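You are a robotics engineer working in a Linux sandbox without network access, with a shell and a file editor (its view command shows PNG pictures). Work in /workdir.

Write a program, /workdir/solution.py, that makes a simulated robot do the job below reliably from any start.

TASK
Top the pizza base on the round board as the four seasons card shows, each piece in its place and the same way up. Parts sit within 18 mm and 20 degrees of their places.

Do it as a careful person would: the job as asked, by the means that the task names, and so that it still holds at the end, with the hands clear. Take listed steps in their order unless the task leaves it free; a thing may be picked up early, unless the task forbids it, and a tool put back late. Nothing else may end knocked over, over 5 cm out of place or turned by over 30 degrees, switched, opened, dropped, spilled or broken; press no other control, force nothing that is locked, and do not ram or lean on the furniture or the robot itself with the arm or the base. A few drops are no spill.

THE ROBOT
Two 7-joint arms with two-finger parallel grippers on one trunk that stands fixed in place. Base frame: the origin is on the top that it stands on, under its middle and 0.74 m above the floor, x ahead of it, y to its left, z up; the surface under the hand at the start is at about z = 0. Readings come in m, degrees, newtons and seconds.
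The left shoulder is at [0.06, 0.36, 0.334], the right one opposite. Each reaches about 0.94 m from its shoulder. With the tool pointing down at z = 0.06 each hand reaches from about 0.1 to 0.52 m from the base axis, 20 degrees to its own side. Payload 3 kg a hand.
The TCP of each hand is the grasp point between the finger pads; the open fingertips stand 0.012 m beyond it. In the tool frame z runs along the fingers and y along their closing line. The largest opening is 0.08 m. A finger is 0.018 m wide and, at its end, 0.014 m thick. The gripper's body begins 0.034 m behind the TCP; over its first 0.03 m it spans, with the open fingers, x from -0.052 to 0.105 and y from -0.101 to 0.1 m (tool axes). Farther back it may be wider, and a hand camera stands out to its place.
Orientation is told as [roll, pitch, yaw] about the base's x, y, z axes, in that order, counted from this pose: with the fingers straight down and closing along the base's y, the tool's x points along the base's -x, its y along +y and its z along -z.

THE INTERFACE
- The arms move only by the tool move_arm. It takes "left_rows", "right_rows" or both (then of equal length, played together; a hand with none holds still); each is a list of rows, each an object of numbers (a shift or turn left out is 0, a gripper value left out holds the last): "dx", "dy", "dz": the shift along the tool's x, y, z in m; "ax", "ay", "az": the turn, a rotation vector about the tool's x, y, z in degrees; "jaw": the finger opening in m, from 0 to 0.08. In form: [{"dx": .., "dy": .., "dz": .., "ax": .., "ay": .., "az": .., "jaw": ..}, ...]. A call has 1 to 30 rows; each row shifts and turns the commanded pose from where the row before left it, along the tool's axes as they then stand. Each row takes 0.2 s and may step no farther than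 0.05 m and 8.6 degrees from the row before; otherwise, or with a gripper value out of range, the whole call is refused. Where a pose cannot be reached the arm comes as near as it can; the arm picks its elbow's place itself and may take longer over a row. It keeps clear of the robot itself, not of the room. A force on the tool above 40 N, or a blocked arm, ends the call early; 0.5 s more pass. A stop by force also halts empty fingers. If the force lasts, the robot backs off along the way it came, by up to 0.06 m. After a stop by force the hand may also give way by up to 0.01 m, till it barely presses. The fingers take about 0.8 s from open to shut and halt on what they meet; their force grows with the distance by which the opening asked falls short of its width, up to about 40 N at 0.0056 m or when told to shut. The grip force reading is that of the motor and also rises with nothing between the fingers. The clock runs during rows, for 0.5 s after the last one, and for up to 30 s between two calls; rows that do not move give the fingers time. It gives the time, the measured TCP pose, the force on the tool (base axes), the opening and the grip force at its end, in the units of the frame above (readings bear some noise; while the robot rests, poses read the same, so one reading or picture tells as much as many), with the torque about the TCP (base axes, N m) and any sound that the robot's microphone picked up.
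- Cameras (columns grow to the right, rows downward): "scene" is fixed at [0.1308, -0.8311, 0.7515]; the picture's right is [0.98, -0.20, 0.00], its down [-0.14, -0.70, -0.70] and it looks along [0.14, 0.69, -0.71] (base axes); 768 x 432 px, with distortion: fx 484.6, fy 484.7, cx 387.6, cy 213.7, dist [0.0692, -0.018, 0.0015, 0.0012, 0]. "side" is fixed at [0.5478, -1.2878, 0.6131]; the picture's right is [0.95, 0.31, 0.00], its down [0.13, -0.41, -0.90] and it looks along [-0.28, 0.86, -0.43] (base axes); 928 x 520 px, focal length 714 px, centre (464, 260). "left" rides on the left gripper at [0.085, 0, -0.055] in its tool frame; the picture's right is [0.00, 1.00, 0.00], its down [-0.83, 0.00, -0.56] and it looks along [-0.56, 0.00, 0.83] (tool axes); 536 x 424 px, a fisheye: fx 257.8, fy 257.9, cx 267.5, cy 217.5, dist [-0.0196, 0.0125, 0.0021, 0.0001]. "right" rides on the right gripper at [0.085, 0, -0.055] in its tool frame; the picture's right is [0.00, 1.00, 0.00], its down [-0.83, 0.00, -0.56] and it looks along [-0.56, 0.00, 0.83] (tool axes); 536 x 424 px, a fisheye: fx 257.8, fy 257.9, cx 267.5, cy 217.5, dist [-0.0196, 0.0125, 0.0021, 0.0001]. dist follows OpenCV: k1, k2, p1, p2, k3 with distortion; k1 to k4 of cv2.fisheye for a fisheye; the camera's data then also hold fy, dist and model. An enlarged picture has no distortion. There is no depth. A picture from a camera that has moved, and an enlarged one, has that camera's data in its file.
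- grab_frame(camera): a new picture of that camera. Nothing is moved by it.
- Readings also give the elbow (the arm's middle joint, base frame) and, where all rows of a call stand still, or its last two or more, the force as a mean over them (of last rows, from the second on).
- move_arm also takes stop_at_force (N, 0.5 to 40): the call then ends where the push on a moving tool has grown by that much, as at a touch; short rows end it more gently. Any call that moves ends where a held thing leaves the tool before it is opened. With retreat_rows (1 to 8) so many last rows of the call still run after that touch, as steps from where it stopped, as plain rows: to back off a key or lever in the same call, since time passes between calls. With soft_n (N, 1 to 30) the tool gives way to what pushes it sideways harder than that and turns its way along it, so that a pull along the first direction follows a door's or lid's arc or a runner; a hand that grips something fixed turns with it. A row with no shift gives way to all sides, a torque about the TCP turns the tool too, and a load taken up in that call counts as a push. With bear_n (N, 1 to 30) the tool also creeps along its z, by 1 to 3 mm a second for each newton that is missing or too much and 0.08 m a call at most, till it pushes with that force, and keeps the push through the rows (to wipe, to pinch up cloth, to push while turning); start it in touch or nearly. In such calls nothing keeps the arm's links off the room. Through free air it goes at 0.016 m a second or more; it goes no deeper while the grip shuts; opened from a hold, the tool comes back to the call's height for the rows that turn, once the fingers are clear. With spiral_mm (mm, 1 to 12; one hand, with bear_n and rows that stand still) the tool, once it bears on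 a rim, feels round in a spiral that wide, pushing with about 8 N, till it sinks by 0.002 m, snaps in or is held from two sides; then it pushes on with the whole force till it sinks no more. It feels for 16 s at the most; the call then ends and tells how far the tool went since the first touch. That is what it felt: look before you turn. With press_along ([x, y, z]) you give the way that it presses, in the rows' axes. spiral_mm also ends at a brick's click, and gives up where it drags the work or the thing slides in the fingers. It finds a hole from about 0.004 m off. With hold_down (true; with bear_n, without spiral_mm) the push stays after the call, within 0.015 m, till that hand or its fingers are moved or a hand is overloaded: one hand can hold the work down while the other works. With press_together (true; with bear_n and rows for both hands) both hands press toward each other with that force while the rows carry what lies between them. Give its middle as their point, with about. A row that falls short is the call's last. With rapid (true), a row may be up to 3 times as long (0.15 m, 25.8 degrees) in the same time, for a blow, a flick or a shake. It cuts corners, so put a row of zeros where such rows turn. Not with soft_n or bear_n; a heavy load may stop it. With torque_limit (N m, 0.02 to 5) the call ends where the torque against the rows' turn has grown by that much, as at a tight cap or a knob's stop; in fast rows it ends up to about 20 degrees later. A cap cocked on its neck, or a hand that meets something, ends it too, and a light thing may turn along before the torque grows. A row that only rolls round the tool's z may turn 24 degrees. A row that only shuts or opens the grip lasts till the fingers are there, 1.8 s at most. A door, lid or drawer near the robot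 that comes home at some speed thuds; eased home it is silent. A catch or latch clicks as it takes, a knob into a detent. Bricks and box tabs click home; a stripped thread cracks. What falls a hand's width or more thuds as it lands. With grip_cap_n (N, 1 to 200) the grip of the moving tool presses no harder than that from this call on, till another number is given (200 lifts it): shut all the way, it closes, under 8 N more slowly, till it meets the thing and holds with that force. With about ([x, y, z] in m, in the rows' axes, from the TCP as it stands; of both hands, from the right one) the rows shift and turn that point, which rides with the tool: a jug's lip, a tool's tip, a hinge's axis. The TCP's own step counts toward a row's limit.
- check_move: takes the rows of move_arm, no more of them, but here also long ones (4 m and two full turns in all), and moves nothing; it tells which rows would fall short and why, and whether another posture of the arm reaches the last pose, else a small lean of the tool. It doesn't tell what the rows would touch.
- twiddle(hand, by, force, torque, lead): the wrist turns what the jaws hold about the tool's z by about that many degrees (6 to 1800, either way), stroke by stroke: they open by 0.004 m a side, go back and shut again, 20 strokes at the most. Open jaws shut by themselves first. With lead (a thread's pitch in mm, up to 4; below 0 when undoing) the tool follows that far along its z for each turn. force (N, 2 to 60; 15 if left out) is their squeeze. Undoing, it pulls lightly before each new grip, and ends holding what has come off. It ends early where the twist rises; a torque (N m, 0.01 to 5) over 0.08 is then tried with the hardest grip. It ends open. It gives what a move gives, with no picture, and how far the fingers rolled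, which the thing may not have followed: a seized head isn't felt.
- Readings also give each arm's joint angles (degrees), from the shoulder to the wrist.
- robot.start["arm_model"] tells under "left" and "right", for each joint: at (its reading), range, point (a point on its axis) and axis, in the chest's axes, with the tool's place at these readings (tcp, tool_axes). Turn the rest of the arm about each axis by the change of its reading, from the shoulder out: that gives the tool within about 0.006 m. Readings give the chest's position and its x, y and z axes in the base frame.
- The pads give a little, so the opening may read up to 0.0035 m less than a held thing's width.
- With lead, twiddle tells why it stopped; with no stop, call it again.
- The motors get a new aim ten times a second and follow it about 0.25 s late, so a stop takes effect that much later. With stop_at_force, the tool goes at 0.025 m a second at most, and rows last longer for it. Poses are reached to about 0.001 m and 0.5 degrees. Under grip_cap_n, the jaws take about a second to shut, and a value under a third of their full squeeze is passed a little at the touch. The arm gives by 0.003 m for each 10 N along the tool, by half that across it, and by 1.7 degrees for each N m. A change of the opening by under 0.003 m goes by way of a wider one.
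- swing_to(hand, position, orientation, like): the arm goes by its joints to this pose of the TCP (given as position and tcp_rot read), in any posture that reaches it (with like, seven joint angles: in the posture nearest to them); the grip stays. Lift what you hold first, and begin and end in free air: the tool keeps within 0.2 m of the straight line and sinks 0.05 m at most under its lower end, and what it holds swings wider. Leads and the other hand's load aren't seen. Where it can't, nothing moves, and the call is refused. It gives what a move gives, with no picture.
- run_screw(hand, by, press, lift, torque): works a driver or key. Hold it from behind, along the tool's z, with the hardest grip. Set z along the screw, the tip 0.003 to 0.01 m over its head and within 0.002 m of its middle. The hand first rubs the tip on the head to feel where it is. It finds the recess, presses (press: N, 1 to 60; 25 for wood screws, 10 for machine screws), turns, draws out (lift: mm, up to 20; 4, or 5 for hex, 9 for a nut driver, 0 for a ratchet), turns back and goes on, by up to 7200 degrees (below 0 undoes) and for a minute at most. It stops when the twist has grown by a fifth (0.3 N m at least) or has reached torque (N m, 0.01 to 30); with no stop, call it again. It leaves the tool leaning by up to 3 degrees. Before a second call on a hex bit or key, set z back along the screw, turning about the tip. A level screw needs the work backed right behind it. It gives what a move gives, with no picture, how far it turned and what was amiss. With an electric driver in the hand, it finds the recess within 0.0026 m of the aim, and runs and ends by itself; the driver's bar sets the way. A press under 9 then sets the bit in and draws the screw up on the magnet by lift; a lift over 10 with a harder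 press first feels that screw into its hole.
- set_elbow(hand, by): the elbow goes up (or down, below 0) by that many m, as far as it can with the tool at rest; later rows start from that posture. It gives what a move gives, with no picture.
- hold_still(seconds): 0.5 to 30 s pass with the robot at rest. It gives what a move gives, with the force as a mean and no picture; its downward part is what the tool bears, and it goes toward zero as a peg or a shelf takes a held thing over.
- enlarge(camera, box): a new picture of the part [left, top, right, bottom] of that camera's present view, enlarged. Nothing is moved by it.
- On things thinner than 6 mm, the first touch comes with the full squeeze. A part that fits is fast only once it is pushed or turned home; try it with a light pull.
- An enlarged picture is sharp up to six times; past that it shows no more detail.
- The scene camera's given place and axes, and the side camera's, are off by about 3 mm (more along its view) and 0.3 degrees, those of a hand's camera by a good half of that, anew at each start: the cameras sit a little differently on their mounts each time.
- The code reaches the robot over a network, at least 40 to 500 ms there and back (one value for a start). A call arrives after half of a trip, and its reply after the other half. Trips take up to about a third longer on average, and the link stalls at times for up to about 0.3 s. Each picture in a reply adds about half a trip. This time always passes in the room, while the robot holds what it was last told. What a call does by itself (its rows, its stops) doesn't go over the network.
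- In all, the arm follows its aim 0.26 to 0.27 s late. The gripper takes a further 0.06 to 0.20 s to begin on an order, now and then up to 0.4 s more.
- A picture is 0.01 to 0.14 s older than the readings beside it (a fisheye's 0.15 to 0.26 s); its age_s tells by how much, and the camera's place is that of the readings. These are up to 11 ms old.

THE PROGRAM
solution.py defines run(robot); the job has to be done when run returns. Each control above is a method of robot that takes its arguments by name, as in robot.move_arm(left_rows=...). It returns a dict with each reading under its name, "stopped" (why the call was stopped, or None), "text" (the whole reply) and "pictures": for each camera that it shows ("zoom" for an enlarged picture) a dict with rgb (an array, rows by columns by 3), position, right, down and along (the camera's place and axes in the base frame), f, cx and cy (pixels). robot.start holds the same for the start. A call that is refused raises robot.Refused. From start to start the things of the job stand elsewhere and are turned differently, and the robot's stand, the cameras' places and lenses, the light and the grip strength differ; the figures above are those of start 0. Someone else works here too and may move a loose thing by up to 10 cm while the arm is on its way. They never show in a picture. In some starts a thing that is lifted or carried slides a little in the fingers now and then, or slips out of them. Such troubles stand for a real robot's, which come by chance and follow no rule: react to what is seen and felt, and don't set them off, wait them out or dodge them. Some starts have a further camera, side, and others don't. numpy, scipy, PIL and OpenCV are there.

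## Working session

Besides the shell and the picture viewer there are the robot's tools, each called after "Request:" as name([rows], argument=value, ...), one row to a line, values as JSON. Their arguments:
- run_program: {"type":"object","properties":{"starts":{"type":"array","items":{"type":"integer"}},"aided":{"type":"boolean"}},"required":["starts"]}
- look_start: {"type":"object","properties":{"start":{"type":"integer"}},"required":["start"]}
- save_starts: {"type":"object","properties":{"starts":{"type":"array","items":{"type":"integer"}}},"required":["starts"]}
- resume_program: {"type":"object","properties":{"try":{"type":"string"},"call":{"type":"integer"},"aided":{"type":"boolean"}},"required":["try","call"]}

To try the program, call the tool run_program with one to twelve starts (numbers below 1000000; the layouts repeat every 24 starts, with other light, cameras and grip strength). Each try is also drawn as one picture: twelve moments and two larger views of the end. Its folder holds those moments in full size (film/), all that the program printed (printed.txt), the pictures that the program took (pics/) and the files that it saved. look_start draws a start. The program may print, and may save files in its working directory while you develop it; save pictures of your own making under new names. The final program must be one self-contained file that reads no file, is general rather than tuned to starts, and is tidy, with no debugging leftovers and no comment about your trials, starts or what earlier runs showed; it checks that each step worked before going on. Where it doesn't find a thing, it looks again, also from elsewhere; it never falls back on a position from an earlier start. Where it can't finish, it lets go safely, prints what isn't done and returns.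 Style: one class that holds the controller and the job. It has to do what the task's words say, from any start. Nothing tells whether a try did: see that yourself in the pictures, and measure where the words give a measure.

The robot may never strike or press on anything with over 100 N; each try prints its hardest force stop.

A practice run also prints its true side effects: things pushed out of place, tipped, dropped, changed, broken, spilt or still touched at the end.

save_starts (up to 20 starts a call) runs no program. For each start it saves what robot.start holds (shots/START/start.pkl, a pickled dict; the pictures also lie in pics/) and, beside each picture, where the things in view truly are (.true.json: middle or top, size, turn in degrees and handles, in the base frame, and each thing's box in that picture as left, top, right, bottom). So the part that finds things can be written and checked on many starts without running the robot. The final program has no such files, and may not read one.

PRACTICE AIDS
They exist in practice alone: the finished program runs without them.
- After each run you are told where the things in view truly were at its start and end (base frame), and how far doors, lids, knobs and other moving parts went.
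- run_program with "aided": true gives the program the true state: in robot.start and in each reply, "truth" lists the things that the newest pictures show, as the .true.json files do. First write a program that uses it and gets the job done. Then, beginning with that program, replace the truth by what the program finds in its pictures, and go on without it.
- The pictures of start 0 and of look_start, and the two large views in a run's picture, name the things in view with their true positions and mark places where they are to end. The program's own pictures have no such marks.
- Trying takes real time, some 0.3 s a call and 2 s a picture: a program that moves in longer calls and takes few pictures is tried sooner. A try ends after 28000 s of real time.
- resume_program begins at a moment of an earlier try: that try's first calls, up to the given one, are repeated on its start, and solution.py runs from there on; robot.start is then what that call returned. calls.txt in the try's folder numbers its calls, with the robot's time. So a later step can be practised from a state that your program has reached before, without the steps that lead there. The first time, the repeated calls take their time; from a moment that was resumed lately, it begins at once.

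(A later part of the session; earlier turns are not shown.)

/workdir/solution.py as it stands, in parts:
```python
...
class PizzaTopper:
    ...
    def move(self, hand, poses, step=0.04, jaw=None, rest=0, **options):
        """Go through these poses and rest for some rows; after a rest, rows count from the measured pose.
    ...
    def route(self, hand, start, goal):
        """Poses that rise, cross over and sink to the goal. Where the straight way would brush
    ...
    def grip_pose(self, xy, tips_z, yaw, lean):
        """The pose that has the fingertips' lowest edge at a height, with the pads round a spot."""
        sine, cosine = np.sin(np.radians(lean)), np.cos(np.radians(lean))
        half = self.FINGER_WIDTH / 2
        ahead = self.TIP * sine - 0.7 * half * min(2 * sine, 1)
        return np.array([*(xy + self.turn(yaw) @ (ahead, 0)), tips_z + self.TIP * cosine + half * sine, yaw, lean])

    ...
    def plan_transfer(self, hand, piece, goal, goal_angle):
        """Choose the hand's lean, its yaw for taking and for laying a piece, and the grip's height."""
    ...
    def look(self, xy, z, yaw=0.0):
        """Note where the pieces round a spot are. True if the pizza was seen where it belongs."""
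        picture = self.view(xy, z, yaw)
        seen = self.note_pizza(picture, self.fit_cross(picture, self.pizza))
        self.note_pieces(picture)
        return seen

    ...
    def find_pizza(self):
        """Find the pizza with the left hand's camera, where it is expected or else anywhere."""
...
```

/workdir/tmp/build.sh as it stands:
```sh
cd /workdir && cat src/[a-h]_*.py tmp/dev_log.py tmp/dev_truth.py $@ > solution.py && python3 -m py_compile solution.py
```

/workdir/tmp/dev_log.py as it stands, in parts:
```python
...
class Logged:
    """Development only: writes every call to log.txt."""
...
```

```bash
cd /workdir; cp solution.py tmp/solution_054.py; cat > tmp/probe_trace.py <<'EOF'

import time
class Probe(Dev):
    USE_TRUTH = True
    def run(self):
        self.find_pizza(); self.look(self.pizza.xy, 0.2)
        for hand in self.SIDES: self.trays[hand] = Record(xy=self.pizza.xy + (0, 0.26 * self.SIDES[hand]), angle=0)
        hand = 'left'; R = self.robot._r
        self.look(self.pizza.xy + (-0.07, 0.26), 0.2)
        T = self.robot.last.get('truth'); print({t['name']: t['size'] for t in T})
        piece = max((p for p in self.pieces if p.kind == 'mozzarella'), key=lambda p: p.xy[1]); piece.floor = self.TRAY_Z
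        plan = self.plan_transfer(hand, piece, piece.xy, 0)
        pose = lambda z: self.grip_pose(plan.origin, z, plan.take_yaw, plan.lean)
        self.move(hand, self.route(hand, self.pose(hand), pose(0.03)), jaw=0.051, grip_cap_n=200, rest=2)
        self.move(hand, [pose(plan.take_z + 0.0005)], step=0.003, stop_at_force=3)
        print('check', list(R.check_move(left_rows=[{'dz': 0.0}])))
        print('grab', list(R.grab_frame(camera='left')))
        s = R.move_arm(left_rows=[{'jaw': 0.0}], grip_cap_n=1); print(s['text'])
        z = R.enlarge(camera='left', box=[168, 230, 368, 390])['pictures']['zoom']['rgb']; cv2.imwrite('held.png', z[..., ::-1])
        self.move(hand, [], jaw=0.051); self.move(hand, [pose(0.04)], rest=2)
        z = R.enlarge(camera='left', box=[208, 220, 328, 320])['pictures']['zoom']['rgb']; cv2.imwrite('free.png', z[..., ::-1])

def run(robot):
    Probe(Logged(robot)).run()
EOF
sh tmp/build.sh tmp/probe_trace.py
```

```text
(no output)
```

Request:
run_program(starts=[311], aided=true)

```text
start 311: the program ran to its end; ended at 20 s after 16 calls; force stops 0; side effects: none; picture: runs/055_start311/film.png
truly, at the start (base frame, m): mozzarella slice middle [0.262, -0.47, 0.015], turned -87.0 degrees; sausage slice middle [0.328, -0.467, 0.014], turned -50.0 degrees; sausage slice middle [0.394, -0.463, 0.014], turned -13.0 degrees; sausage slice middle [0.46, -0.46, 0.014], turned 24.0 degrees; mozzarella slice middle [0.192, 0.087, 0.015], turned -24.0 degrees; black olive middle [0.258, 0.094, 0.017], turned 13.0 degrees; black olive middle [0.324, 0.101, 0.017], turned 50.0 degrees; black olive middle [0.389, 0.107, 0.017], turned 87.0 degrees; mozzarella slice middle [0.196, 0.023, 0.015], turned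 36.0 degrees; mushroom cap middle [0.262, 0.03, 0.016], turned 73.0 degrees; mushroom cap middle [0.327, 0.037, 0.016], turned 110.0 degrees; mushroom cap middle [0.393, 0.043, 0.016], turned 147.0 degrees; mozzarella slice middle [0.262, -0.406, 0.015], turned 93.0 degrees; tomato half middle [0.328, -0.403, 0.016], turned 130.0 degrees; tomato half middle [0.393, -0.399, 0.016], turned 167.0 degrees; tomato half middle [0.459, -0.396, 0.016], turned -156.0 degrees
truly, at the end (base frame, m): mozzarella slice middle [0.262, -0.47, 0.015], turned -87.0 degrees; sausage slice middle [0.328, -0.467, 0.014], turned -50.0 degrees; sausage slice middle [0.394, -0.463, 0.014], turned -13.0 degrees; sausage slice middle [0.46, -0.46, 0.014], turned 24.0 degrees; mozzarella slice middle [0.192, 0.085, 0.015], turned -22.0 degrees; black olive middle [0.258, 0.094, 0.017], turned 13.0 degrees; black olive middle [0.324, 0.101, 0.017], turned 50.0 degrees; black olive middle [0.389, 0.107, 0.017], turned 87.0 degrees; mozzarella slice middle [0.196, 0.023, 0.015], turned 36.0 degrees; mushroom cap middle [0.262, 0.03, 0.016], turned 73.0 degrees; mushroom cap middle [0.327, 0.037, 0.016], turned 110.0 degrees; mushroom cap middle [0.393, 0.043, 0.016], turned 147.0 degrees; mozzarella slice middle [0.262, -0.406, 0.015], turned 93.0 degrees; tomato half middle [0.328, -0.403, 0.016], turned 130.0 degrees; tomato half middle [0.393, -0.399, 0.016], turned 167.0 degrees; tomato half middle [0.459, -0.396, 0.016], turned -156.0 degrees
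{'mozzarella slice': [0.038, 0.036, 0.013], 'sausage slice': [0.03, 0.029, 0.012], 'black olive': [0.025, 0.019, 0.018], 'mushroom cap': [0.032, 0.031, 0.016], 'tomato half': [0.03, 0.029, 0.017]}
check ['stopped', 'text', 'every row is in reach', 'truth', 'pictures']
grab ['stopped', 'text', 'taken', 'truth', 'pictures']
t: 16.8
left_position: [0.1912, 0.0845, 0.0248]
left_tcp_rot: [0.3, 5.7, -20.1]
left_contact_force: [-0.2, -0.8, -0.1]
left_mean force: [0.2, 0.14, 0.05]
left_moment: [-0.02, 0.0, -0.03]
left_finger_gap: 0.0329
left_grip_force: 5.1
left_joint angles: [56.0, 13.6, 10.6, 166.5, 18.7, 4.6, 27.6]
left_elbow: [0.1345, 0.2262, 0.6202]
right_position: [0.3292, -0.5675, 0.2689]
right_tcp_rot: [0.0, 0.0, 0.0]
right_contact_force: [-0.5, -0.1, 0.2]
right_mean force: [0.02, -0.17, -0.09]
right_moment: [0.0, 0.01, 0.03]
right_finger_gap: 0.0598
right_grip_force: 0.0
right_joint angles: [-26.9, -33.6, -11.2, 160.4, -7.7, 52.9, -31.6]
right_elbow: [-0.043, -0.3251, 0.6431]
left joints allow a turn about the tool's z of: [300.0, -120.0]
chest position: [-0.0001, -0.0, 0.3338]
chest axes: [[1.0, 0.0, 0.0], [0.0, 1.0, 0.0], [0.0, 0.0, 1.0]]
```

```bash
cd /workdir/runs/055_start311; python3 -c "
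import cv2,numpy as np
a=cv2.imread('held.png');b=cv2.imread('free.png');print(a.shape,b.shape)
h=480;cv2.imwrite('/workdir/tmp/v.png',np.hstack([cv2.resize(i,(i.shape[1]*h//i.shape[0],h)) for i in (a,b)]))"
```

```text
(536, 536, 3) (536, 536, 3)
```

View /workdir/tmp/v.png

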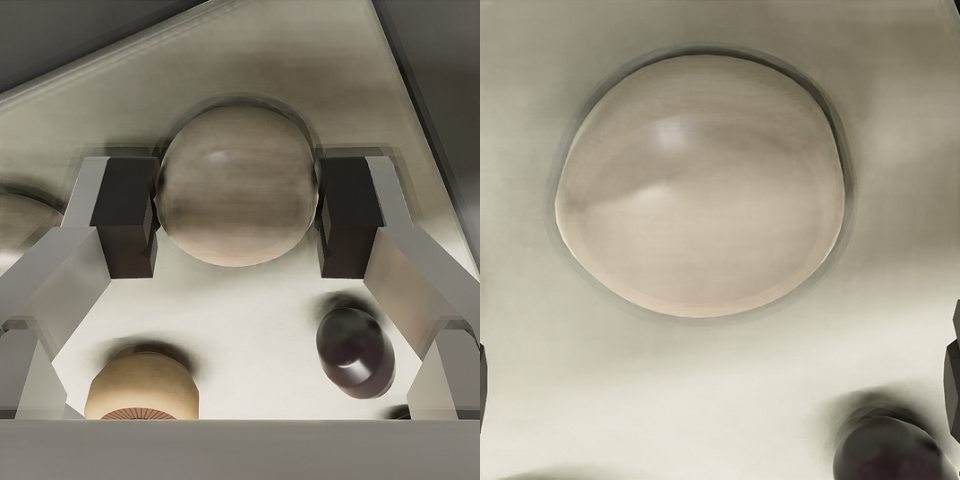

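```bash
cd /workdir/runs; python3 - <<'EOF'
import glob,numpy as np
out=[]
for d in sorted(glob.glob('054*')+glob.glob('053*')+glob.glob('043*')+glob.glob('029*')+glob.glob('030*')):
    L=[l.split() for l in open(d+'/calls.txt')]
    g=[float(b[1])-float(a[1]) for a,b in zip(L,L[1:]) if b[3]=='grab_frame']
    out.append((round(np.mean(g),2),d[9:]))
print(sorted(out))
EOF
cat > /workdir/tmp/probe_trace.py <<'EOF'

import time
class Probe(Dev):
    USE_TRUTH = True
    def run(self):
        self.find_pizza(); self.look(self.pizza.xy, 0.2)
        for hand in self.SIDES: self.trays[hand] = Record(xy=self.pizza.xy + (0, 0.26 * self.SIDES[hand]), angle=0)
        hand = 'left'; R = self.robot
        self.look(self.pizza.xy + (-0.07, 0.26), 0.2)
        piece = max((p for p in self.pieces if p.kind == 'mozzarella'), key=lambda p: p.xy[1]); piece.floor = self.TRAY_Z
        plan = self.plan_transfer(hand, piece, piece.xy, 0)
        pose = lambda z: self.grip_pose(plan.origin, z, plan.take_yaw, plan.lean)
        self.move(hand, self.route(hand, self.pose(hand), pose(0.03)), jaw=0.051, grip_cap_n=200, rest=2)
        self.move(hand, [pose(plan.take_z + 0.0005)], step=0.003, stop_at_force=3)
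        out = []; sign = 1
        for i in range(7):
            self.move(hand, [], jaw=0.051)
            sign = -sign
            s = R.move_arm(left_rows=[{'jaw': 0.0, 'dx': 0.002 * sign}], grip_cap_n=1)
            rec = dict(first=(s['t'], s['left_finger_gap'], s['left_grip_force']), shots=[])
            for k in range(20):
                g = R.grab_frame(camera=hand); p = g['pictures'][hand]
                t = min((t for t in g['truth'] if 'mozz' in t['name']), key=lambda t: np.linalg.norm(t['centre'][:2] - piece.xy))
                rec['shots'].append((R.n, p.get('age_s'), p['rgb'][250:350, 160:376].copy(), t))
            s = R.move_arm(left_rows=[{'dz': 0.0}]); rec['last'] = (s['t'], s['left_finger_gap'], s['left_grip_force'])
            out.append(rec); pickle.dump(out, open('trace.pkl', 'wb'))
        self.move(hand, [], jaw=0.051); self.move(hand, [pose(0.04)], rest=2)

def run(robot):
    Probe(Logged(robot)).run()
EOF
cd /workdir; sh tmp/build.sh tmp/probe_trace.py
```

```text
[(np.float64(0.05), '302'), (np.float64(0.06), '219'), (np.float64(0.07), '210'), (np.float64(0.07), '223'), (np.float64(0.08), '217'), (np.float64(0.08), '234'), (np.float64(0.08), '236'), (np.float64(0.08), '257'), (np.float64(0.09), '207'), (np.float64(0.09), '211'), (np.float64(0.09), '235'), (np.float64(0.09), '254'), (np.float64(0.1), '215'), (np.float64(0.11), '255'), (np.float64(0.12), '208'), (np.float64(0.13), '301'), (np.float64(0.14), '205'), (np.float64(0.14), '218'), (np.float64(0.15), '238'), (np.float64(0.16), '204'), (np.float64(0.17), '216'), (np.float64(0.17), '233'), (np.float64(0.18), '252'), (np.float64(0.19), '258'), (np.float64(0.2), '213'), (np.float64(0.2), '304'), (np.float64(0.21), '311'), (np.float64(0.22), '1022'), (np.float64(0.22), '221'), (np.float64(0.22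), '253'), (np.float64(0.22), '303'), (np.float64(0.23), '212'), (np.float64(0.23), '308'), (np.float64(0.24), '237'), (np.float64(0.24), '259'), (np.float64(0.27), '220'), (np.float64(0.29), '307'), (np.float64(0.3), '300'), (np.float64(0.3), '310'), (np.float64(0.33), '1012'), (np.float64(0.33), '256'), (np.float64(0.37), '232'), (np.float64(0.4), '214'), (np.float64(0.4), '239'), (np.float64(0.43), '309'), (np.float64(0.45), '305'), (np.float64(0.45), '306'), (np.float64(0.46), '206'), (np.float64(0.47), '209'), (np.float64(0.49), '222')]
```

```bash
cd /workdir && ls && ls tmp | head -80 && wc -l src/*.py && cat tmp/probe_trace.py && cat tmp/build.sh
```

```text
__pycache__
pics
runs
shots
solution.py
src
start0
tmp
a.png
b.png
base.py
build.sh
c1.pkl
c1.py
c10.py
c11.py
c2.py
c3.py
c4.py
c5.pkl
c5.py
c6.py
c7.py
c8.py
c9.py
cam.py
card1.png
card1.py
card2.pkl
card2.py
cardv.png
data.py
det0.py
dev_log.py
dev_truth.py
e.out
e1.py
e2.py
e3.py
edit.py
elbows.py
ev.pkl
grips.py
hard.pkl
hard.py
hardv.png
hardv.py
log.sh
m_left0.png
m_left1.png
m_right0.png
m_right1.png
m_scene0.png
m_scene1.png
mont.py
mstat.py
ol.png
old
plans.py
prep.py
probe_ab.py
probe_c.py
probe_drop.py
probe_flip.py
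probe_jaw.py
probe_mozz.py
probe_mozz2.py
probe_saus.py
probe_scatter.py
probe_scatter2.py
probe_trace.py
probe_wedge.py
runs.sh
score.py
set
show.py
solution_054.py
src_053
src_before_perch
t1.py
t10.py
t11.py
t12.py
t13.py
t14.py
t15.py
t16.py
t2.py
   91 src/a_head.py
   73 src/b_geom.py
   71 src/c_pizza.py
   85 src/d_card.py
  139 src/e_pieces.py
  129 src/f_motion.py
  116 src/g_plan.py
  448 src/h_job.py
 1152 total

import time
class Probe(Dev):
    USE_TRUTH = True
    def run(self):
        self.find_pizza(); self.look(self.pizza.xy, 0.2)
        for hand in self.SIDES: self.trays[hand] = Record(xy=self.pizza.xy + (0, 0.26 * self.SIDES[hand]), angle=0)
        hand = 'left'; R = self.robot
        self.look(self.pizza.xy + (-0.07, 0.26), 0.2)
        piece = max((p for p in self.pieces if p.kind == 'mozzarella'), key=lambda p: p.xy[1]); piece.floor = self.TRAY_Z
        plan = self.plan_transfer(hand, piece, piece.xy, 0)
        pose = lambda z: self.grip_pose(plan.origin, z, plan.take_yaw, plan.lean)
        self.move(hand, self.route(hand, self.pose(hand), pose(0.03)), jaw=0.051, grip_cap_n=200, rest=2)
        self.move(hand, [pose(plan.take_z + 0.0005)], step=0.003, stop_at_force=3)
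        out = []; sign = 1
        for i in range(7):
            self.move(hand, [], jaw=0.051)
            sign = -sign
            s = R.move_arm(left_rows=[{'jaw': 0.0, 'dx': 0.002 * sign}], grip_cap_n=1)
            rec = dict(first=(s['t'], s['left_finger_gap'], s['left_grip_force']), shots=[])
            for k in range(20):
                g = R.grab_frame(camera=hand); p = g['pictures'][hand]
                t = min((t for t in g['truth'] if 'mozz' in t['name']), key=lambda t: np.linalg.norm(t['centre'][:2] - piece.xy))
                rec['shots'].append((R.n, p.get('age_s'), p['rgb'][250:350, 160:376].copy(), t))
            s = R.move_arm(left_rows=[{'dz': 0.0}]); rec['last'] = (s['t'], s['left_finger_gap'], s['left_grip_force'])
            out.append(rec); pickle.dump(out, open('trace.pkl', 'wb'))
        self.move(hand, [], jaw=0.051); self.move(hand, [pose(0.04)], rest=2)

def run(robot):
    Probe(Logged(robot)).run()
cd /workdir && cat src/[a-h]_*.py tmp/dev_log.py tmp/dev_truth.py $@ > solution.py && python3 -m py_compile solution.py
```

```bash
cd /workdir && cat src/a_head.py src/f_motion.py
```

```text
"""Top a pizza base as the card behind it shows.

Lengths are in metres and angles in degrees, in the robot's base frame. A hand's pose is
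(x, y, z, yaw, lean), where a positive lean tips the hand's top away from its camera.
"""
from contextlib import suppress
from types import SimpleNamespace as Record

import cv2
import numpy as np
from scipy.optimize import least_squares
from scipy.spatial.transform import Rotation


class PizzaTopper:
    """Reads the card, finds the pizza and the toppings, and lays them one by one."""

    # The toppings in the card's order: half length, half width and height; how far above its foot
    # the fingertips may end, and their squeeze in newtons. Cheese and sausage crush easily.
    KINDS = {
        "mozzarella": Record(long=0.0185, short=0.0185, height=0.013, hold=0.002, squeeze=1),
        "sausage": Record(long=0.015, short=0.015, height=0.012, hold=0.004, squeeze=3),
        "olive": Record(long=0.0125, short=0.0095, height=0.018, hold=0.0055, squeeze=7),
        "mushroom": Record(long=0.016, short=0.016, height=0.016, hold=0.0055, squeeze=7),
        "tomato": Record(long=0.015, short=0.015, height=0.017, hold=0.003, squeeze=7),
    }

    # How they look from above, by kind and by whether they lie upside down. The outline is that of an
    # ellipsoid with its middle at the height `waist` and the half height `bulge`, and has at least
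    # the sharpness `edge`. Redness, yellowness and lightness, less the dough's, are `tones` +- `spread`.
    LOOKS = {
        ("mozzarella", False): Record(waist=0.0095, bulge=0.007, edge=1.55,
                                      tones=(-0.11, -0.21, 0.0), spread=(0.14, 0.15, 0.75)),
        ("sausage", False): Record(waist=0.012, bulge=0.0, edge=2.2,
                                   tones=(0.36, -0.13, -0.45), spread=(0.34, 0.17, 0.7)),
        ("olive", False): Record(waist=0.009, bulge=0.009, edge=2.4,
                                 tones=(0.03, -0.3, -1.45), spread=(0.2, 0.2, 0.7)),
        ("mushroom", False): Record(waist=0.009, bulge=0.011, edge=1.9,
                                    tones=(0.06, -0.07, -0.5), spread=(0.18, 0.2, 0.85)),
        ("mushroom", True): Record(waist=0.009, bulge=0.011, edge=1.8,
                                   tones=(0.05, -0.01, -0.35), spread=(0.18, 0.19, 0.8)),
        ("tomato", False): Record(waist=0.005, bulge=0.011, edge=2.2,
                                  tones=(0.83, 0.37, -0.6), spread=(0.3, 0.35, 0.75)),
        ("tomato", True): Record(waist=0.016, bulge=0.0, edge=2.1,
                                 tones=(0.6, 0.28, -0.4), spread=(0.55, 0.6, 0.8)),
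    }

    # The pizza on its board, and the trays.
    SAUCE_RADIUS, RIM_FOOT, RIM_RADIUS, BOARD_RADIUS = 0.114, 0.112, 0.140, 0.150
    STRIP_HALF_WIDTH = 0.004
    TRAY_HALF_SIZE = (0.134, 0.068)
    TRAY_Z, BOARD_Z, SAUCE_Z, STRIP_Z, RIM_Z = 0.008, 0.012, 0.020, 0.0255, 0.0315

    # The hand: fingertips beyond the TCP, a finger's section, and points as ahead, left and up from the TCP.
    TIP, FINGER_WIDTH, FINGER_THICKNESS = 0.012, 0.018, 0.014
    CAMERA = np.array([-0.085, 0.0, 0.055])
    BODY = np.array([(x, y, z) for x, z in ((-0.024, 0.034), (0.024, 0.034), (0.035, 0.1))
                     for y in (-0.102, -0.05, 0.05, 0.102)]
                    + [(x, y, 0.042) for x in (-0.105, -0.07, 0.052) for y in (-0.02, 0.02)] + [(0.06, 0, 0.26)])
    # The arm: the wrist's axis lies this far behind the TCP and this far to the shoulder's side.
    WRIST_BACK, WRIST_ASIDE = 0.207, 0.088
    FOLDED, STRETCHED = 0.222, 0.69       # the comfortable range from shoulder to wrist
    SHOULDERS = {"left": np.array([0.06, 0.36, 0.334]), "right": np.array([0.06, -0.36, 0.334])}
    SIDES, OTHER = {"left": 1, "right": -1}, {"left": "right", "right": "left"}
    # The robot's own uprights, the two arm bases and the stand between them: x, y, radius.
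    UPRIGHTS = np.array([(0.06, 0.36, 0.075), (0.06, -0.36, 0.075), (0.03, 0.0, 0.06)])

    CARRY_Z, CLOSE_LOOK_Z, WIDE_LOOK_Z, PARK_Z, ELBOW_Z = 0.072, 0.11, 0.20, 0.27, 0.58
    HANDOVER = np.array([0.34, -0.04, 0.18])      # where the hands meet to turn a piece over
    # The task allows 18 mm and 20 degrees; a piece that uses more than a share of that is laid again.
    ALLOWED_SHIFT, ALLOWED_TURN, GOOD_SHARE = 0.018, 20, 0.55
    TRIES_PER_PLACE = 15

    class Setback(Exception):
        """A step did not work; the job can go on after a new look."""

    def __init__(self, robot):
        self.robot = robot
        self.state = robot.start
        self.aim = {hand: self.measured_pose(hand) for hand in self.SHOULDERS}
        self.pizza = None       # its middle, and the direction of the strip that points to the card
        self.card = None        # a point on its face, and the face's normal
        self.trays = {}         # by the hand on whose side each lies
        self.places = []
        self.pieces = []
        self.grips = []         # where and how the fingers have been already
        self.dough = {}         # its tones, as each hand's camera shows them
        self.hand = "left"      # the one at work
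        self.held = None        # the plan of the piece in the fingers
        self.inspected = False

    # ------------------------------------------------------------------ moving

    def measured_pose(self, hand):
        roll, pitch, yaw = self.state[hand + "_tcp_rot"]
        return np.array(self.state[hand + "_position"], float), self.tool_axes(yaw, pitch, roll)

    def pose(self, hand):
        """The commanded pose, with the yaw counted within half a turn of the arm's bearing."""
        position, axes = self.aim[hand]
        ahead, bearing = -axes[:, 0], self.bearing(hand, position)
        yaw = bearing + self.wrap(np.degrees(np.arctan2(ahead[1], ahead[0])) - bearing, 360)
        return np.array([*position, yaw, -np.degrees(np.arcsin(ahead[2]))])

    def bearing(self, hand, point):
        dx, dy = point[:2] - self.SHOULDERS[hand][:2]
        return np.degrees(np.arctan2(dy, dx))

    def gap(self, hand):
        return self.state[hand + "_finger_gap"]

    def carries(self, hand):
        return self.held is not None and self.held.hand == hand

    def grip_force(self, hand):
        return self.state[hand + "_grip_force"]

    def feels_piece(self, plan):
        """A very light hold does not show in the force, so the opening counts as well."""
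        gap = self.gap(plan.hand)
        return gap > 0.006 and (gap > plan.width - 0.007 or self.grip_force(plan.hand) > 0.9)

    def rows(self, hand, poses, step, turn_step):
        """Rows that lead straight through these poses, and where each row ends."""
        position, axes = self.aim[hand]
        rows, ends = [], []
        for pose in poses:
            shift = pose[:3] - position
            turn = Rotation.from_matrix(axes.T @ self.tool_axes(*pose[3:])).as_rotvec(degrees=True)
            count = int(np.ceil(max(np.linalg.norm(shift) / step, np.linalg.norm(turn) / turn_step) - 1e-3))
            for _ in range(count):
                rows.append(dict(zip(("dx", "dy", "dz", "ax", "ay", "az"),
                                     (np.r_[axes.T @ shift, turn] / count).tolist())))
                position = position + shift / count
                axes = axes @ Rotation.from_rotvec(turn / count, degrees=True).as_matrix()
                ends.append((position, axes))
        return (rows, ends) if rows else ([{"dz": 0.0}], [self.aim[hand]])

    def move(self, hand, poses, step=0.04, jaw=None, rest=0, **options):
        """Go through these poses and rest for some rows; after a rest, rows count from the measured pose.
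        False if the hand was stopped or fell short."""
        rows, ends = self.rows(hand, poses, step, 8)
        rows, ends = rows + [{"dz": 0.0}] * rest, ends + ends[-1:] * rest
        if jaw is not None:
            rows[0]["jaw"] = float(np.clip(jaw, 0, 0.08))
        for first in range(0, len(rows), 30):
            self.state = self.robot.move_arm(**{hand + "_rows": rows[first:first + 30]}, **options)
            self.aim[hand] = ends[first:first + 30][-1]
            if self.state["stopped"] or np.linalg.norm(self.measured_pose(hand)[0] - self.aim[hand][0]) > 0.012:
                self.aim[hand] = self.measured_pose(hand)
                return False
        if rest:
            self.aim[hand] = self.measured_pose(hand)
        return True

    @staticmethod
    def lifted(pose, rise):
        return pose + (0, 0, rise, 0, 0)

    def stretch(self, hand, pose):
        """The distance from shoulder to wrist that this pose asks for."""
        up = -self.tool_axes(*pose[3:])[:, 2]
        span = pose[:3] + self.WRIST_BACK * up - self.SHOULDERS[hand]
        return np.hypot(span @ up, np.linalg.norm(np.cross(span, up)) - self.WRIST_ASIDE)

    def eased(self, hand, pose):
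        """The pose with as much more lean as the arm needs so near its own base."""
        pose = np.array(pose, float)
        while (self.stretch(hand, pose) < self.FOLDED and pose[4] < 38
               and abs(pose[3] - self.bearing(hand, pose)) < 65):
            pose[4] += 2
        return pose

    def route(self, hand, start, goal):
        """Poses that rise, cross over and sink to the goal. Where the straight way would brush
        the card or the robot's uprights, the hand turns over the middle of the table."""
        level = max(min(start[2], goal[2]), self.CARRY_Z)
        corners = [self.lifted(pose, max(level - pose[2], 0)) for pose in (start, goal)]
        room = [self.body_room(pose) for pose in np.linspace(*corners, 12)]
        if min(room) < min(0.02, room[0], room[-1]) - 0.002:
            corners[1:1] = [np.r_[np.clip(pose[0], 0.28, 0.42), pose[1:]] for pose in corners]
        poses = [corners[0]]
        for a, b in zip(corners, corners[1:]):
            count = int(max(np.linalg.norm((b - a)[:3]) / 0.12, abs(b - a)[3] / 90)) + 1
            poses += list(np.linspace(a, b, count + 1)[1:])
        if not self.carries(hand):
            poses = [self.eased(hand, pose) for pose in poses[:-1]] + poses[-1:]
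        return poses + [goal]

    def go(self, hand, way, **options):
        """Follow the poses that `way` gives, and make sure that a carried piece came along."""
        for _ in range(3):
            arrived = self.move(hand, way(), step=0.025 if self.carries(hand) else 0.04, **options)
            if self.carries(hand) and not self.feels_piece(self.held):
                raise self.Setback(f"the {self.held.piece.kind} slipped from the fingers")
            if arrived:
                return
            # The arm may only have lagged, and a piece that shifts between the pads can be reported as lost.
            if self.state["stopped"] and "left the tool" not in self.state["stopped"]:
                break
        raise self.Setback(f"the {hand} hand did not get there: {self.state['stopped'] or 'out of reach'}")

    def travel(self, hand, goal, **options):
        self.go(hand, lambda: self.route(hand, self.pose(hand), goal), **options)

    def park(self, hand):
        side = self.SIDES[hand]
        goal = np.array([0.33, self.pizza.xy[1] + 0.39 * side if self.pizza else 0.55 * side, self.PARK_Z, 0, 0])
        if np.linalg.norm(self.aim[hand][0] - goal[:3]) > 0.02:
            self.travel(hand, self.eased(hand, goal), jaw=0.06)
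        # The elbow drifts round as the arm works, and would in the end get in the other arm's way.
        if self.state[hand + "_elbow"][2] < self.ELBOW_Z:
            with suppress(self.robot.Refused):
                self.state = self.robot.set_elbow(hand=hand, by=0.2)
                self.aim[hand] = self.measured_pose(hand)

    def work_with(self, hand):
        self.park(self.OTHER[hand])
        self.hand = hand
```

```bash
cd /workdir && cat src/h_job.py
```

```text
    # ------------------------------------------------------------------ looking

    def snap(self, hand):
        picture = dict(self.robot.grab_frame(camera=hand)["pictures"][hand], hand=hand)
        picture["between_fingers"] = 0.0 if self.carries(hand) else max(self.gap(hand) / 0.22 - 0.02, 0.01)
        return picture

    def view_pose(self, hand, xy, z, yaw, lean=None):
        """A pose from which the hand's camera has this spot in the middle of its clear view."""
        for tilt in range(0, 40, 5) if lean is None else [lean]:
            camera = self.on_hand(np.array([0, 0, z, 0, tilt]), self.CAMERA)
            ahead = camera[0] + (camera[2] - self.SAUCE_Z) * np.tan(np.radians(22 - tilt))
            pose = np.array([*(xy - self.turn(yaw) @ (ahead, 0)), z, yaw, tilt])
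            for _ in range(15):
                if self.body_room(pose) < 0.02:
                    pose[0] += 0.01 * np.sign(0.35 - pose[0])
            if self.stretch(hand, pose) > self.FOLDED or abs(yaw - self.bearing(hand, pose)) > 65:
                break
        return pose

    def view(self, xy, z, yaw=0.0):
        """Bring the working hand's camera over a spot and take a picture."""
        hand = self.hand
        if self.held:
            self.travel(hand, self.view_pose(hand, xy, z, yaw, self.held.lean), rest=2)
        else:
            self.travel(hand, self.view_pose(hand, xy, z, yaw), rest=2, jaw=0.06)
        return self.snap(hand)

    def look(self, xy, z, yaw=0.0):
        """Note where the pieces round a spot are. True if the pizza was seen where it belongs."""
        picture = self.view(xy, z, yaw)
        seen = self.note_pizza(picture, self.fit_cross(picture, self.pizza))
        self.note_pieces(picture)
        return seen

    def look_closely(self, piece, yaw):
        """Look at a piece from close by, from a second side if need be. False if it is not there."""
        spot = 0.6 * piece.xy + 0.4 * self.pizza.xy if self.on_pizza(piece) else piece.xy
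        bearing = self.bearing(self.hand, spot)
        yaw = np.clip(yaw, bearing - 60, bearing + 60)
        for turn in (0, 40 if yaw < bearing else -40):
            piece.missed = max(piece.missed, 0.5)
            self.look(spot, self.CLOSE_LOOK_Z, yaw + turn)
            if not piece.missed:
                return True
        self.forget(piece)
        return False

    def measure_perch(self, piece):
        """See from two sides whether a piece has come to rest on top of another, and how high that is."""
        sightings = []
        for aside in (0.045, -0.045):
            shown = self.spot_pieces(self.view(piece.xy + (0, aside), self.CLOSE_LOOK_Z + 0.02))
            sightings += [found for found in shown
                          if found.kind == piece.kind and np.linalg.norm(found.xy - piece.xy) < 0.022][:1]
        if len(sightings) == 2:
            foot = self.nearest_point([np.r_[found.xy, found.floor] for found in sightings],
                                      [np.r_[found.slope, -1] for found in sightings])
            piece.xy, floor = foot[:2], self.floor_under(foot[:2])
            piece.perch = min(foot[2], floor + 0.018) if foot[2] > floor + 0.007 else 0.0
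            piece.floor = piece.perch or floor

    def note_pizza(self, picture, pizza):
        """Take over a well-founded pose of the pizza; what lies on it goes along."""
        if pizza and pizza.support >= 40:
            for piece in filter(self.on_pizza, self.pieces):
                piece.xy = pizza.xy + self.turn(pizza.angle - self.pizza.angle) @ (piece.xy - self.pizza.xy)
            self.pizza = pizza
            self.dough[picture["hand"]] = pizza.dough
        return pizza is not None

    def note_pieces(self, picture):
        """Bring the list of pieces up to date. One that is missing from two pictures is forgotten."""
        shown = self.spot_pieces(picture)
        known, self.pieces = self.pieces, []
        for found in shown:
            near = [piece for piece in known if np.linalg.norm(piece.xy - found.xy) < 0.014]
            known = [piece for piece in known if not any(piece is other for other in near)]
            piece = next((piece for piece in near if piece.kind == found.kind), found)
            vars(piece).update(vars(found), flipped=(piece.flipped + found.flipped) / 2, tries=piece.tries)
            self.pieces.append(piece)
        for piece in known:
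            piece.missed += self.in_plain_view(picture, piece)
        self.pieces += [piece for piece in known if piece.missed < 2]

    def forget(self, piece):
        self.pieces = [other for other in self.pieces if other is not piece]

    def find_pizza(self):
        """Find the pizza with the left hand's camera, where it is expected or else anywhere."""
        for picture in self.robot.start["pictures"].values():
            self.pizza = self.pizza or self.spot_pizza(picture)
        self.work_with("left")
        spots = [np.array([0.35, y]) for y in (-0.15, 0.0, 0.15)]
        for spot in ([self.pizza.xy] if self.pizza else []) + spots:
            picture = self.view(spot, self.WIDE_LOOK_Z)
            pizza = self.spot_pizza(picture)
            if pizza and np.linalg.norm(pizza.xy - spot) > 0.04:
                picture = self.view(pizza.xy, self.WIDE_LOOK_Z)
                pizza = self.fit_cross(picture, pizza)
            if pizza and pizza.support >= 40:
                self.note_pizza(picture, pizza)
                return
        raise self.Setback("the pizza base was not found")

    def read_card(self):
        """Read the places off the card. Two views must agree; they also tell where the card stands."""
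        readings = []
        for ahead, left, z in ((0.08, 0.09, 0.32), (0.08, -0.04, 0.31), (0.05, 0.03, 0.35),
                               (0.03, -0.09, 0.33), (0.03, 0.16, 0.33), (0.0, 0.0, 0.3)):
            with suppress(self.Setback):
                self.travel("left", np.array([*(self.pizza.xy + (ahead, left)), z, 0, -36]), rest=2, jaw=0.08)
            picture = self.snap("left")
            sight = self.spot_drawing(picture)
            if sight is None:
                continue
            marks = self.read_drawing(picture, sight)
            for other, other_sight, other_marks in readings:
                if self.same_reading(marks, other_marks):
                    origins = [picture["position"], other["position"]]
                    right, left, top, bottom = (
                        self.nearest_point(origins, [sight(end), other_sight(end)])
                        for end in np.array([(1, 0), (-1, 0), (0, 1), (0, -1)]))
                    normal = np.cross(right - left, top - bottom)
                    self.card = Record(point=(top + bottom) / 2, normal=normal / np.linalg.norm(normal))
                    self.places = [Record(tries=0, laid=0, **vars(mark)) for mark in marks]
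                    return
            readings.append((picture, sight, marks))
        raise self.Setback("the card could not be read")

    def survey(self, hand):
        """Look over the pizza and over the tray on this hand's side."""
        self.work_with(hand)
        self.look(self.pizza.xy, self.WIDE_LOOK_Z)
        pictures = [self.view(self.pizza.xy + (ahead, 0.26 * self.SIDES[hand]), self.WIDE_LOOK_Z)
                    for ahead in (0.03, -0.07)]
        if trays := [tray for tray in map(self.spot_tray, pictures) if tray]:
            self.trays[hand] = max(trays, key=lambda tray: tray.support)
        for picture in pictures:
            self.note_pieces(picture)

    def search(self, kind):
        """Look everywhere, from above and then from nearer by, till a spare piece of this kind shows."""
        hands = (self.hand, self.OTHER[self.hand])
        for hand in hands:
            self.survey(hand)
            if self.spare_pieces(kind):
                return True
        for hand in hands[::-1]:
            self.work_with(hand)
            for aside in (0.04, 0.18, 0.32):
                for ahead in (-0.12, 0.0, 0.11):
                    with suppress(self.Setback):
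                        self.look(self.pizza.xy + (ahead, aside * self.SIDES[hand]), 0.15, -20 * self.SIDES[hand])
                    if self.spare_pieces(kind):
                        return True
        return False

    def inspect(self):
        """Go over the topped pizza quarter by quarter."""
        self.inspected = True
        self.work_with("left")
        for corner in ((1, 1), (1, -1), (-1, -1), (-1, 1)):
            self.look(self.pizza.xy + 0.04 * np.array(corner), self.CLOSE_LOOK_Z + 0.02)
        for piece in [piece for piece in self.pieces if piece.missed and self.on_pizza(piece)]:
            self.look_closely(piece, -30.0)

    # ------------------------------------------------------------------ handling a piece

    def shut(self, plan):
        """Close on a piece. A touch that leaves it loose is repeated; a harder squeeze could crush it."""
        for again in range(8):
            if again:
                self.move(plan.hand, [], jaw=plan.opening)
            self.move(plan.hand, [], jaw=0.0, grip_cap_n=self.KINDS[plan.piece.kind].squeeze)
            dent = plan.width - self.gap(plan.hand)
            if self.grip_force(plan.hand) > (0.9 if dent > 0.002 else 1.5) or dent > 0.005:
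                break
        return self.feels_piece(plan)

    def take(self, plan):
        """Pick a piece up, after a last look at it from just above."""
        hand, piece = plan.hand, plan.piece
        top = piece.floor + self.KINDS[piece.kind].height
        stubborn = piece.tries > 3

        def pose(tips_z):
            return self.grip_pose(plan.origin, tips_z, plan.take_yaw, plan.lean)

        self.grips.append(Record(hand=hand, xy=plan.origin, yaw=plan.take_yaw))
        self.travel(hand, pose(top + 0.018), jaw=plan.opening, grip_cap_n=200, rest=2)
        piece.missed = 0.5
        self.note_pieces(self.snap(hand))
        if (piece.missed or np.linalg.norm(piece.xy - plan.origin) > 0.009) and not stubborn:
            raise self.Setback(f"the {piece.kind} is no longer under the hand")
        self.inspected = False
        self.move(hand, [pose(plan.take_z)], step=0.003, stop_at_force=3)
        too_low = pose(plan.take_z)[2] - self.state[hand + "_position"][2]
        if too_low < -0.004:
            raise self.Setback(f"the fingers met something above the {piece.kind}")
        if too_low > 0.0007:
            self.move(hand, [self.lifted(self.pose(hand), too_low)])
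        if not self.shut(plan) or (abs(self.gap(hand) - plan.width) > 0.0065 and not stubborn):
            self.move(hand, [], jaw=plan.opening)
            raise self.Setback(f"the fingers did not close well on the {piece.kind}")
        self.held = plan
        self.forget(piece)

    def lower(self, pose):
        """Sink with the held piece to a pose or till it touches; gives how far above the pose that was."""
        hand = self.held.hand
        self.travel(hand, self.lifted(pose, 0.02), rest=2)
        if not self.move(hand, [pose], step=0.003, stop_at_force=2.5) and "left the tool" in str(self.state["stopped"]):
            self.move(hand, [pose], step=0.003, stop_at_force=2.5)
        return self.state[hand + "_position"][2] - pose[2]

    def let_go(self):
        """Open just wide enough, so that the neighbours stay put, and rise clear."""
        plan, self.held = self.held, None
        self.move(plan.hand, [], jaw=max(self.gap(plan.hand), plan.width) + 0.004)
        self.move(plan.hand, [self.lifted(self.pose(plan.hand), 0.022)], step=0.008)

    def lay(self, place):
        """Lay the held piece on its place, if that is still there and free, and look at the result."""
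        plan = self.held
        spot = 0.4 * self.place_xy(place) + 0.6 * self.pizza.xy
        if not any(self.look(spot, z, plan.lay_yaw) for z in (self.CARRY_Z, self.CLOSE_LOOK_Z + 0.02)):
            self.put_back()
            self.find_pizza()
            return
        goal = self.place_xy(place)
        self.grips.append(Record(hand=plan.hand, xy=goal, yaw=plan.lay_yaw))
        if self.blocked(place) or self.lower(self.grip_pose(goal, plan.lay_z, plan.lay_yaw, plan.lean)) > 0.0095:
            raise self.Setback(f"something is in the way of the {place.kind}")
        self.let_go()
        place.laid += 1
        piece = Record(kind=place.kind, xy=goal, angle=self.place_angle(place), floor=self.SAUCE_Z,
                       perch=0.0, flipped=0.0, missed=0, tries=0)
        self.pieces.append(piece)
        self.look_closely(piece, plan.lay_yaw)

    def put_back(self):
        plan = self.held
        with suppress(self.Setback):
            self.lower(self.grip_pose(plan.origin, plan.take_z + 0.001, plan.take_yaw, plan.lean))
        self.let_go()
        self.look(plan.origin, self.WIDE_LOOK_Z)

    def make_room(self, plan, place):
        """Set aside what lies in the fingers' way or on the place, to where there is the most room."""
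        pose = self.grip_pose(plan.origin, plan.take_z, plan.take_yaw, plan.lean)
        prints = self.finger_prints(pose, plan.width, plan.opening)[:, :2]
        spots = [self.place_xy(other) for other in self.places if other is not place]
        if tray := self.trays.get(plan.hand):
            spots += [tray.xy + self.turn(tray.angle) @ (x, y) for x in (-0.03, 0.03, 0.09) for y in (-0.03, 0.03)]
        for other in [p for p in self.pieces if self.distance_to(p, prints).min() < 0 or self.blocks(p, place)]:
            if other is plan.piece or not self.look_closely(other, plan.take_yaw):
                continue
            spot = max(spots, key=lambda xy: min(np.linalg.norm(piece.xy - xy) for piece in self.pieces))
            aside = self.plan_transfer(plan.hand, other, spot, other.angle)
            if aside.cost < np.inf:
                self.take(aside)
                aside.origin, aside.take_yaw, aside.take_z = spot, aside.lay_yaw, aside.lay_z
                self.put_back()

    def skim(self):
        """Pass the fingertips just over the toppings, which tips over one that stands on its edge."""
        self.inspected = False
        self.work_with("left")
        tips_z = self.SAUCE_Z + max(shape.height for shape in self.KINDS.values()) + 0.005
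        for yaw in (0, -70):
            for spots in self.grid((-0.11, 0.111), (-0.09, 0.091), 0.036).swapaxes(0, 1):
                poses = [self.grip_pose(self.pizza.xy + self.turn(yaw) @ spot, tips_z, yaw, 0) for spot in spots]
                if lane := [pose for pose in poses if self.body_room(pose) > 0.01]:
                    self.travel("left", self.lifted(lane[0], 0.02), jaw=0.008, rest=2)
                    self.move("left", lane, step=0.005, stop_at_force=0.7)

    def turn_over(self, taker):
        """Pass the held piece to the other hand, nose to nose, which turns it upside down."""
        giver = self.held
        right = giver if giver.hand == "right" else taker
        middle = self.HANDOVER + (0, 0, self.WRIST_BACK * np.sin(np.radians(right.lean)))

        def ready(plan):
            return np.array([*(middle + (0.04, 0.2 * self.SIDES[plan.hand], 0.02)), 0, plan.lean])

        def facing(plan, back=0.0):
            tips = plan.hold - self.KINDS[plan.piece.kind].height / 2 + back
            ahead, _, up = self.grip_pose(np.zeros(2), tips, 0, plan.lean)[:3]
            if plan is right:
                return np.array([*(middle - (0, up, ahead)), -90, 90 + plan.lean, 0])
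            return np.array([*(middle + (ahead, up, 0)), -plan.lean, 0, -90])

        self.travel(giver.hand, ready(giver))
        self.travel(taker.hand, ready(taker), jaw=taker.width + 0.022, grip_cap_n=200)
        passed = all(self.move(plan.hand, [facing(plan, 0.04)], step=0.025, rest=2)
                     and self.move(plan.hand, [facing(plan)], step=0.005, stop_at_force=3) and self.feels_piece(giver)
                     for plan in (giver, taker)) and self.shut(taker)
        self.held, empty = (taker, giver) if passed else (giver, taker)
        self.move(empty.hand, [], jaw=empty.width + 0.022)
        if np.linalg.norm(self.aim[empty.hand][0] - middle) < 0.035:
            self.move(empty.hand, [facing(empty, 0.05)], step=0.02)
        self.move(empty.hand, [ready(empty)])
        self.work_with(self.held.hand)
        self.go(self.hand, lambda: [ready(self.held)])
        if not passed:
            raise self.Setback(f"the {giver.piece.kind} could not be turned over")

    # ------------------------------------------------------------------ the job

    def place_xy(self, place):
        return self.pizza.xy + self.turn(self.pizza.angle) @ place.spot * self.SAUCE_RADIUS

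    def place_angle(self, place):
        return place.angle + self.pizza.angle

    def on_pizza(self, piece):
        return np.linalg.norm(piece.xy - self.pizza.xy) < self.RIM_RADIUS

    def fills(self, piece, place, share=None):
        """Whether a piece lies in this place. The demand eases a little each time it is laid again."""
        share = share or min(self.GOOD_SHARE + 0.08 * max(place.laid - 1, 0), 0.85)
        shape = self.KINDS[piece.kind]
        turned = abs(self.wrap(piece.angle - self.place_angle(place))) if shape.long > shape.short else 0
        return (piece.kind == place.kind and piece.flipped < 0.4 and turned < share * self.ALLOWED_TURN
                and np.linalg.norm(piece.xy - self.place_xy(place)) < share * self.ALLOWED_SHIFT)

    def open_places(self, share=None):
        return [place for place in self.places if not any(self.fills(piece, place, share) for piece in self.pieces)]

    def spare_pieces(self, kind):
        return [piece for piece in self.pieces
                if piece.kind == kind and not any(self.fills(piece, place) for place in self.places)]

    def blocks(self, piece, place):
        return not piece.missed and self.distance_to(piece, self.place_xy(place)) < self.KINDS[place.kind].short - 0.004

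    def blocked(self, place, mover=None):
        return any(self.blocks(piece, place) for piece in self.pieces if piece is not mover)

    def next_transfer(self):
        """The piece and the place to do next; the piece is None if there is none to be seen.
        Kinds go in the card's order. Strays on the pizza come first, and the middle of a row
        before its ends, which leaves the fingers the most room."""
        order = list(self.KINDS)

        def rank(piece, place):
            way = np.linalg.norm(piece.xy - self.place_xy(place)) if piece else 1.0
            return (self.blocked(place, piece), order.index(place.kind), piece is None,
                    piece and (piece.missed >= 1, piece.tries // 2, way > 0.025, not self.on_pizza(piece)),
                    round(np.ptp(np.abs(place.spot)), 1) > 0.2, way)

        pairs = [(piece, place) for place in self.open_places() if place.tries < self.TRIES_PER_PLACE
                 for piece in self.spare_pieces(place.kind) or [None]]
        return min(pairs, key=lambda pair: rank(*pair), default=None)

    def best_plan(self, piece, place):
        """How to take a piece: to its place, or only as far as the other hand if it is upside down."""
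        aside = piece.xy[1] - self.pizza.xy[1]
        goal = (piece.xy, piece.angle) if piece.flipped >= 0.4 else (self.place_xy(place), self.place_angle(place))
        plans = [self.plan_transfer(hand, piece, *goal) for hand, side in self.SIDES.items() if aside * side > -0.15]
        plan = min(plans, key=lambda plan: plan.cost + (plan.hand != self.hand))
        if plan.cost == np.inf:
            raise self.Setback(f"the {piece.kind} lies out of reach")
        return plan

    def transfer(self, piece, place):
        piece.tries += 1
        plan = self.best_plan(piece, place)
        self.work_with(plan.hand)
        if place.tries > 2 or self.blocked(place, piece):
            self.make_room(plan, place)
        if place.tries > 1:
            self.measure_perch(piece)
        if not self.look_closely(piece, plan.take_yaw):
            raise self.Setback(f"the {piece.kind} is not where it was seen")
        if self.fills(piece, place):
            return
        flipped = piece.flipped >= 0.4
        plan = self.best_plan(piece, place)
        self.work_with(plan.hand)
        self.take(plan)
        if flipped:
            upright = Record(kind=piece.kind, xy=self.HANDOVER[:2], angle=0.0, floor=self.HANDOVER[2])
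            taker = self.plan_transfer(self.OTHER[plan.hand], upright, self.place_xy(place), 0.0)
            if taker.cost == np.inf:
                raise self.Setback(f"the other hand cannot lay the {piece.kind}")
            taker.origin, taker.take_yaw, taker.take_z = self.place_xy(place), taker.lay_yaw, taker.lay_z
            self.turn_over(taker)
        self.lay(place)

    def recover(self):
        """After a setback: put down what is still held, and see where things are now."""
        spot = self.pose(self.hand)[:2]
        if self.held and self.feels_piece(self.held):
            self.put_back()
            return
        if self.held:
            spot, self.held = (spot + self.held.origin) / 2, None
        self.move(self.hand, [self.lifted(self.pose(self.hand), 0.025)], step=0.01)
        self.look(spot, self.WIDE_LOOK_Z)

    def top_pizza(self):
        self.find_pizza()
        self.read_card()
        for hand in self.SIDES:
            with suppress(self.Setback):
                self.survey(hand)
        while (pair := self.next_transfer()) or not self.inspected:
            try:
                if pair is None:
                    self.inspect()
                    continue
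                piece, place = pair
                place.tries += 1
                if piece:
                    self.transfer(piece, place)
                elif not self.search(place.kind):
                    place.tries += self.TRIES_PER_PLACE // 3
                    self.skim()
            except self.Setback as setback:
                print(f"Setback: {setback}.")
                with suppress(self.Setback):
                    self.recover()

    def run(self):
        try:
            self.top_pizza()
        except (self.Setback, self.robot.Refused) as trouble:
            print(f"Cannot go on: {trouble}.")
        with suppress(self.Setback, self.robot.Refused):
            if self.held:
                self.put_back()
        for hand in (self.hand, self.OTHER[self.hand]):
            with suppress(self.Setback, self.robot.Refused):
                self.park(hand)
        missing = [place.kind for place in self.open_places(share=1.0)]
        if not self.places:
            print("Not done: no topping was laid.")
        elif missing:
            print(f"Not done: places still lack {', '.join(missing)}.")
        else:
            print(f"All {len(self.places)} pieces lie in their places.")


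def run(robot):
    PizzaTopper(robot).run()
```

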